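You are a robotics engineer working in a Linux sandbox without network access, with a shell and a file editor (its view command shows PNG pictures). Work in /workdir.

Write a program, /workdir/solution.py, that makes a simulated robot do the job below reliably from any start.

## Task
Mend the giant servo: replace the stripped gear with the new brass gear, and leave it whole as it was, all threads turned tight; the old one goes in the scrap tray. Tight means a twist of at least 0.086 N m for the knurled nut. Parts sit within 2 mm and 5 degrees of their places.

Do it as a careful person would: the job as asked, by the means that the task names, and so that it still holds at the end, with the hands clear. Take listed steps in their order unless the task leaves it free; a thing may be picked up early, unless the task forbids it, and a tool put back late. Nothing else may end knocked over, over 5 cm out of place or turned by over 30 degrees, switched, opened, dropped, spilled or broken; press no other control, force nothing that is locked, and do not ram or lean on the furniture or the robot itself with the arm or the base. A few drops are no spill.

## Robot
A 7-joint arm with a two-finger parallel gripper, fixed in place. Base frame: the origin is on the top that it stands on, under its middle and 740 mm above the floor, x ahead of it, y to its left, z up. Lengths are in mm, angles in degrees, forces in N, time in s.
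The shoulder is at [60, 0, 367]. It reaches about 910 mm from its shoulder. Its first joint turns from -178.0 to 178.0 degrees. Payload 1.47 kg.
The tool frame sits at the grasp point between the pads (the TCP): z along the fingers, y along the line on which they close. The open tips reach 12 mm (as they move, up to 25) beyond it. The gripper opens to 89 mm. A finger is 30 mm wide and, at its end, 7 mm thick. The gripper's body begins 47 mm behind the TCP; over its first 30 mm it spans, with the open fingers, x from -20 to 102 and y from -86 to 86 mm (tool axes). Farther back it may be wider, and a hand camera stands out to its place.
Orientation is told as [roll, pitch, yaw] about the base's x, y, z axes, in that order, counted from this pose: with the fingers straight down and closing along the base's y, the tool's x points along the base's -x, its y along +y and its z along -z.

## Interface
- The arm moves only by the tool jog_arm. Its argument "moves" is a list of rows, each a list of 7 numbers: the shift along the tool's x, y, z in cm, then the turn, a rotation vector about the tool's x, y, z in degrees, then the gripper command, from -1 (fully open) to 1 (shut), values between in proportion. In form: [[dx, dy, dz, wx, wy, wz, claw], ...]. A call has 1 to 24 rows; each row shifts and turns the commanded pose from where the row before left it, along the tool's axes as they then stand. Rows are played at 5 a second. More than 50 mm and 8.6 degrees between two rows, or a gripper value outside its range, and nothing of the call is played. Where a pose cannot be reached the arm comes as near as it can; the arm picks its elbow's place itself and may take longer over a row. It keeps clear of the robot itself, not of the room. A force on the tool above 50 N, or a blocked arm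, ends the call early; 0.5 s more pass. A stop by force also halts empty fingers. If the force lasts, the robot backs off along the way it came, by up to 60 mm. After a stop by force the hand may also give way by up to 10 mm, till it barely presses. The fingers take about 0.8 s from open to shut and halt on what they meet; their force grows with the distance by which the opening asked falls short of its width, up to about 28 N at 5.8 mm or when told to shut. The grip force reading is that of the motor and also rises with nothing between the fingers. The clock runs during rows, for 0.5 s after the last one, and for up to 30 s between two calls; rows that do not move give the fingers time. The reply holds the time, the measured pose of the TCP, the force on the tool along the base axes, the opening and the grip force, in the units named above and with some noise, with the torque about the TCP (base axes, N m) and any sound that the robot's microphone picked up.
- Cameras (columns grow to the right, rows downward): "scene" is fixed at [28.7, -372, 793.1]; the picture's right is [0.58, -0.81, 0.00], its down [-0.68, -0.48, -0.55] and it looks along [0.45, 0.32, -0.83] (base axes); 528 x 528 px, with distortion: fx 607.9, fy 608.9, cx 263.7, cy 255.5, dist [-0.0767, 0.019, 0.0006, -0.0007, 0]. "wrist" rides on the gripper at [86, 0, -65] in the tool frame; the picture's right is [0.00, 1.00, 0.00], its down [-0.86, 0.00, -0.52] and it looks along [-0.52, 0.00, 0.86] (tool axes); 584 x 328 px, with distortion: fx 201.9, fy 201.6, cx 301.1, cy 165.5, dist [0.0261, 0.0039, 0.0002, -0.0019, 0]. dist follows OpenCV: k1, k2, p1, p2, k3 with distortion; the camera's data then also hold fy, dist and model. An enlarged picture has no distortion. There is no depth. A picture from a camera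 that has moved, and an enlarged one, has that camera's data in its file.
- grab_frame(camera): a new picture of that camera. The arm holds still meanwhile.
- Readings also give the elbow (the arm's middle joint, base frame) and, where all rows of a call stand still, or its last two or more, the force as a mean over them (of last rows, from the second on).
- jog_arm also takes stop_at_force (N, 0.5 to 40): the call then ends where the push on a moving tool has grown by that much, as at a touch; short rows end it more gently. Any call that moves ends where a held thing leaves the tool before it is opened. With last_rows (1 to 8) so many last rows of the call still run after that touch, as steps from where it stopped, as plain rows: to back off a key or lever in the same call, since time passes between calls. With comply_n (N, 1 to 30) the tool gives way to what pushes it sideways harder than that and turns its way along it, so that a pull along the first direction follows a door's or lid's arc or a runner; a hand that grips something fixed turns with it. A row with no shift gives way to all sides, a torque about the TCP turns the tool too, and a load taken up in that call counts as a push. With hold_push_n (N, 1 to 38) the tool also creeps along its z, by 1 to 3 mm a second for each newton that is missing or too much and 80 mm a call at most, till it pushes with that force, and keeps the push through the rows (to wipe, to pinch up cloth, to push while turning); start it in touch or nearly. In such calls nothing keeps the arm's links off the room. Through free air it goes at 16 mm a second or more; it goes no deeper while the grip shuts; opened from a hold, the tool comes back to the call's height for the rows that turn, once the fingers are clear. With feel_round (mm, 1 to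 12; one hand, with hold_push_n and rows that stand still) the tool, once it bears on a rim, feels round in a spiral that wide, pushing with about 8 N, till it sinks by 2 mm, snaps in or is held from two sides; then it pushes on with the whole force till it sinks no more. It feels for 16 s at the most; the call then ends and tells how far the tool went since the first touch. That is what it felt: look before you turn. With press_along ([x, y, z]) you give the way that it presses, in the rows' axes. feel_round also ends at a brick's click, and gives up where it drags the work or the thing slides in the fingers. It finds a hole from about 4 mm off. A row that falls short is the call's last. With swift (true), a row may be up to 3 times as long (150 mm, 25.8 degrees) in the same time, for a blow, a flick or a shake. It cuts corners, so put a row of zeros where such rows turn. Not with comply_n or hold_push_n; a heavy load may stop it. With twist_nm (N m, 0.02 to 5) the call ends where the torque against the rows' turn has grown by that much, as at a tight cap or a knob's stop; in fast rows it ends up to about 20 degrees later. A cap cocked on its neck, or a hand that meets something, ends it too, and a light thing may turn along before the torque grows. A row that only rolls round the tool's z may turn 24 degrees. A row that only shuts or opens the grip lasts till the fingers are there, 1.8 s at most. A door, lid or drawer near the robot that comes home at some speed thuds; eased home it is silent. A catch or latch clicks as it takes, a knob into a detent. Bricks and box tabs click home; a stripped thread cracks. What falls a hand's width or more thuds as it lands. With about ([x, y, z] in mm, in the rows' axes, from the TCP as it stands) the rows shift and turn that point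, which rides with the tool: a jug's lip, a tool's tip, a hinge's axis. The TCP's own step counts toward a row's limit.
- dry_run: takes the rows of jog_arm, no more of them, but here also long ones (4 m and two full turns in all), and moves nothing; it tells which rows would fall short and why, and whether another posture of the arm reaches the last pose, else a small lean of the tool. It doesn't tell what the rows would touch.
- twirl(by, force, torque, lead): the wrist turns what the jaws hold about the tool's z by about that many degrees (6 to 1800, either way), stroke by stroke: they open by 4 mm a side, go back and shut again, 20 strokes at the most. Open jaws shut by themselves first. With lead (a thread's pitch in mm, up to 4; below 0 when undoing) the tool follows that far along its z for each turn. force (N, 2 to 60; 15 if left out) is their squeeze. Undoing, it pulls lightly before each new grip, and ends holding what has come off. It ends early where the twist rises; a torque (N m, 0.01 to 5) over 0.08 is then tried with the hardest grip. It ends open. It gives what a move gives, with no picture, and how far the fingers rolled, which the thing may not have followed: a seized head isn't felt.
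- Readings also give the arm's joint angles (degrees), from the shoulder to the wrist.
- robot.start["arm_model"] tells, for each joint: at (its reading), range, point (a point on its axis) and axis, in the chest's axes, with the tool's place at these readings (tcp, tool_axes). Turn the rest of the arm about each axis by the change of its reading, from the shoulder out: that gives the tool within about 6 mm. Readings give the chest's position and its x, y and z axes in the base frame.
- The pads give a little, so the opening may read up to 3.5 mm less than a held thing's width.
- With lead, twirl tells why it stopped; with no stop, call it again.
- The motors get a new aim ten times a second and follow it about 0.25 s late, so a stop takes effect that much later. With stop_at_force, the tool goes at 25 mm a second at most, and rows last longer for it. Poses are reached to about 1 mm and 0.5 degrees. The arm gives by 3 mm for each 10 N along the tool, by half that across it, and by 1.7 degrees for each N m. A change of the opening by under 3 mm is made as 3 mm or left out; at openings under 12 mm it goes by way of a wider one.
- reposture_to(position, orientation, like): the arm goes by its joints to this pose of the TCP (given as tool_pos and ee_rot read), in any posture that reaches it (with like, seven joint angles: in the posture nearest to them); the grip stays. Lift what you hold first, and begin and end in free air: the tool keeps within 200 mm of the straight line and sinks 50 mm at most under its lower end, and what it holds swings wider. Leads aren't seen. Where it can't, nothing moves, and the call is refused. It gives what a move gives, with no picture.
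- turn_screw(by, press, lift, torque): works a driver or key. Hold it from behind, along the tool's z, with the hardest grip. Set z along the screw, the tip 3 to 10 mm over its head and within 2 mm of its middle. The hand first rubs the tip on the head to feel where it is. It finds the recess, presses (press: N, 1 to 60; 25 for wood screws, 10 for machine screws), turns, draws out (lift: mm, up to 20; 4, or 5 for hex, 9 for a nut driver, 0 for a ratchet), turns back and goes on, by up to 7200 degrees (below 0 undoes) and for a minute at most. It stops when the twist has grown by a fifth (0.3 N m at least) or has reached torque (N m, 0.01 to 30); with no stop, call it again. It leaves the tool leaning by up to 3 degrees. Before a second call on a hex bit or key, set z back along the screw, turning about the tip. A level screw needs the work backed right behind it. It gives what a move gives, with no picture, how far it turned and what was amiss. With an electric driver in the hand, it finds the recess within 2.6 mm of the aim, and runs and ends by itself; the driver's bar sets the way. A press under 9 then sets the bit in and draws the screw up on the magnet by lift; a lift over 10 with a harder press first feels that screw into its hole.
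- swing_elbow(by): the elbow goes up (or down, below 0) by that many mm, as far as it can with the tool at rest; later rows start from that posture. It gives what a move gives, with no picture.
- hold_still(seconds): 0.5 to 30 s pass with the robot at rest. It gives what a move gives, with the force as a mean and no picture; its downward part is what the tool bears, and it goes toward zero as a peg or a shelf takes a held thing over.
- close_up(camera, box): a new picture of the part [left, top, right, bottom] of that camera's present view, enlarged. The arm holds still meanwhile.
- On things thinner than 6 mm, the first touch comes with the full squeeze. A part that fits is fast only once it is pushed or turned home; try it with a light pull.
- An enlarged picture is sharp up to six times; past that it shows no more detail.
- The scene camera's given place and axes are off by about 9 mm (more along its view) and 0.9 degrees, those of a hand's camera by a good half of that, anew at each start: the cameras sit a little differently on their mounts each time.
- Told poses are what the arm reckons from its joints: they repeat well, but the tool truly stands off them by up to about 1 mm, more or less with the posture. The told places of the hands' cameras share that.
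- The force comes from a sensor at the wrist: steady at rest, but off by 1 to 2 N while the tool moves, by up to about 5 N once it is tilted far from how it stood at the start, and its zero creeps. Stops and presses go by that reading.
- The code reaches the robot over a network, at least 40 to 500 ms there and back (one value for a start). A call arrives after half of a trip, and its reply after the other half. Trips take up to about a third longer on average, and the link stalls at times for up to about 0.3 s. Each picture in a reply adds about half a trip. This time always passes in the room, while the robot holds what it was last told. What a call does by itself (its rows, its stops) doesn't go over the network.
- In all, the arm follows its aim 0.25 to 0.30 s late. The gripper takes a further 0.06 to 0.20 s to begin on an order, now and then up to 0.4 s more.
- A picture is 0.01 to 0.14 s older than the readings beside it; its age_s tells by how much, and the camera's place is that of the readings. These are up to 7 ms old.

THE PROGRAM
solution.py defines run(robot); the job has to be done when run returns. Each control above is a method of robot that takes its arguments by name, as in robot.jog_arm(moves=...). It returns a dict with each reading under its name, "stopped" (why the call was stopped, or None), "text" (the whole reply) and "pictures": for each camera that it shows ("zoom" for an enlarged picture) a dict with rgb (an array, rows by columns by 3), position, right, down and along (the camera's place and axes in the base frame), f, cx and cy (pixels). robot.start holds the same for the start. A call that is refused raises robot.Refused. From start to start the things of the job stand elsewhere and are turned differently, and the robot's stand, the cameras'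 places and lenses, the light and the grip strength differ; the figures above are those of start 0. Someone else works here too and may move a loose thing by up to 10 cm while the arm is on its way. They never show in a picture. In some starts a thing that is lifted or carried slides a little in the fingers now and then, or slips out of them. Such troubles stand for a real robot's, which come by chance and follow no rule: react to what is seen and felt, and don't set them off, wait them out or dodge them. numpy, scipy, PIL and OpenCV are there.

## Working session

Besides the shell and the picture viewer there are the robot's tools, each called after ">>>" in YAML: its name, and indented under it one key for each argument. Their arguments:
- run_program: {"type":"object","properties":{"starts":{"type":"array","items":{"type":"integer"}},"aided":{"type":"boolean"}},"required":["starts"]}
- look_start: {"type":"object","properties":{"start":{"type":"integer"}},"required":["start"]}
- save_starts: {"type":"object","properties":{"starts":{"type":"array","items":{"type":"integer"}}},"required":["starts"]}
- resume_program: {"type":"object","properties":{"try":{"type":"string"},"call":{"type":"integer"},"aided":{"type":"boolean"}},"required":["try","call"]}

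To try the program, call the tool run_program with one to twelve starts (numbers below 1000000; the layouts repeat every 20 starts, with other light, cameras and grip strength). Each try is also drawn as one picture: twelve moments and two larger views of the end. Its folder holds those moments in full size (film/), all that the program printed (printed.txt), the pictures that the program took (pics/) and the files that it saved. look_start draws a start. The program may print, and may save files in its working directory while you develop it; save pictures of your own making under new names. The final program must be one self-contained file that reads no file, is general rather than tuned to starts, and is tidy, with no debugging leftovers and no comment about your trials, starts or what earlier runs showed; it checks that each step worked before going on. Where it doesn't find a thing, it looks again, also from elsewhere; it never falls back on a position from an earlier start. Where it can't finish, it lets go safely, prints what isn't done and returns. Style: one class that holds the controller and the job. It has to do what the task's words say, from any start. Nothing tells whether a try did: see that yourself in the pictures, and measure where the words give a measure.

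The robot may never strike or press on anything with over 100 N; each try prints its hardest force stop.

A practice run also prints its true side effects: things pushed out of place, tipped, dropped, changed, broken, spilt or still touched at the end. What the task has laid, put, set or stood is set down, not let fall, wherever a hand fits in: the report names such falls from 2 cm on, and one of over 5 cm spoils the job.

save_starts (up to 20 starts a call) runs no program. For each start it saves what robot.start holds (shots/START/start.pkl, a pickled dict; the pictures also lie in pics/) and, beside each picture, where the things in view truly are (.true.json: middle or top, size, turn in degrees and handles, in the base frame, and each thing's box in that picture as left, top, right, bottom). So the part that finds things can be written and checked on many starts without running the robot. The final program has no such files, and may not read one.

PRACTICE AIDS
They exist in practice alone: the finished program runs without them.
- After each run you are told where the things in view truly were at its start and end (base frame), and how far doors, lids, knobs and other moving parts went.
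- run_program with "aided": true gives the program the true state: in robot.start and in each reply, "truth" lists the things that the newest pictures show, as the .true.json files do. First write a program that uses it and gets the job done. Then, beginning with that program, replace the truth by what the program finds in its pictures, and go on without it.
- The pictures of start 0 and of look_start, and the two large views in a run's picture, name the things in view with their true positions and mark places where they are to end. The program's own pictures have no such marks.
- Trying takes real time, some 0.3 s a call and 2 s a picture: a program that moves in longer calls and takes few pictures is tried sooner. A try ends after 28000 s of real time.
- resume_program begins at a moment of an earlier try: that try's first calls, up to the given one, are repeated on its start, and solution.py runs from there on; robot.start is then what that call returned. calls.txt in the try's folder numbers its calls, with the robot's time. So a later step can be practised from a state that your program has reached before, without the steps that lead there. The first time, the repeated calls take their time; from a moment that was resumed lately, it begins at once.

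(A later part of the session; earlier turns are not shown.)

View /workdir/my/train.png

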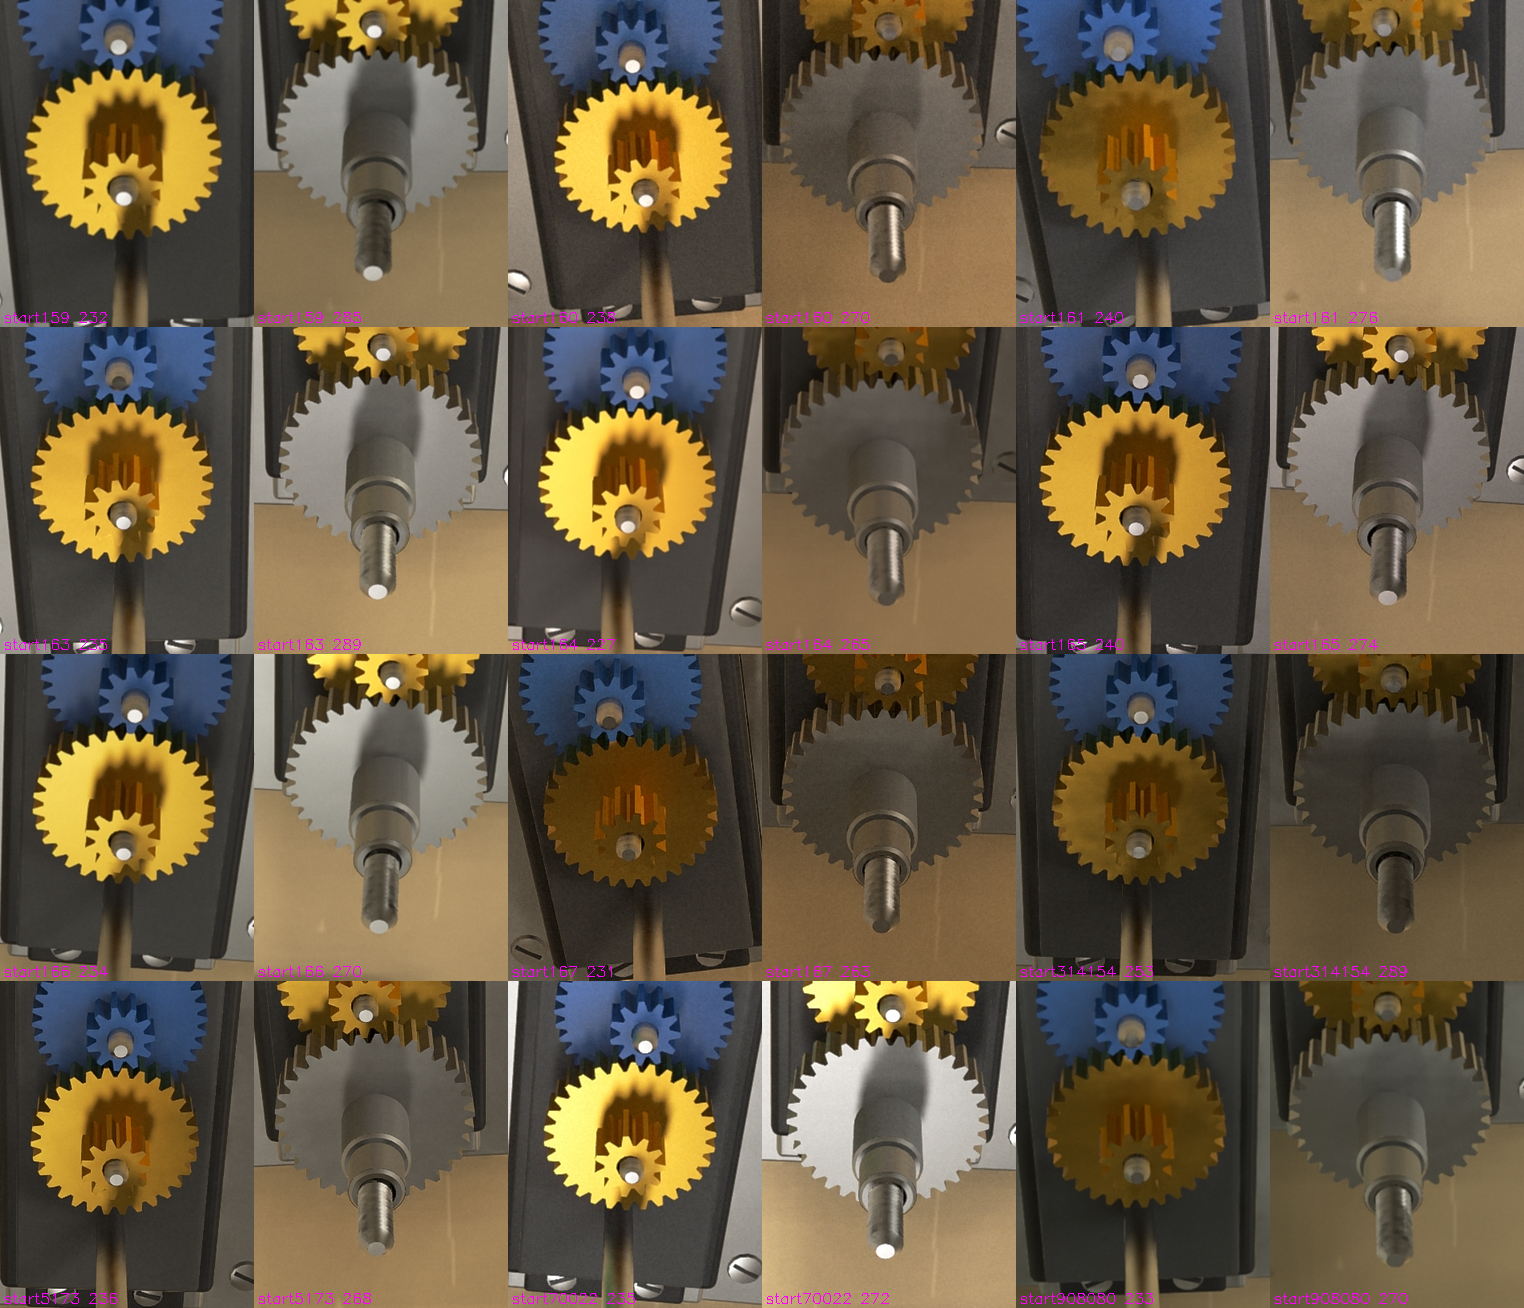

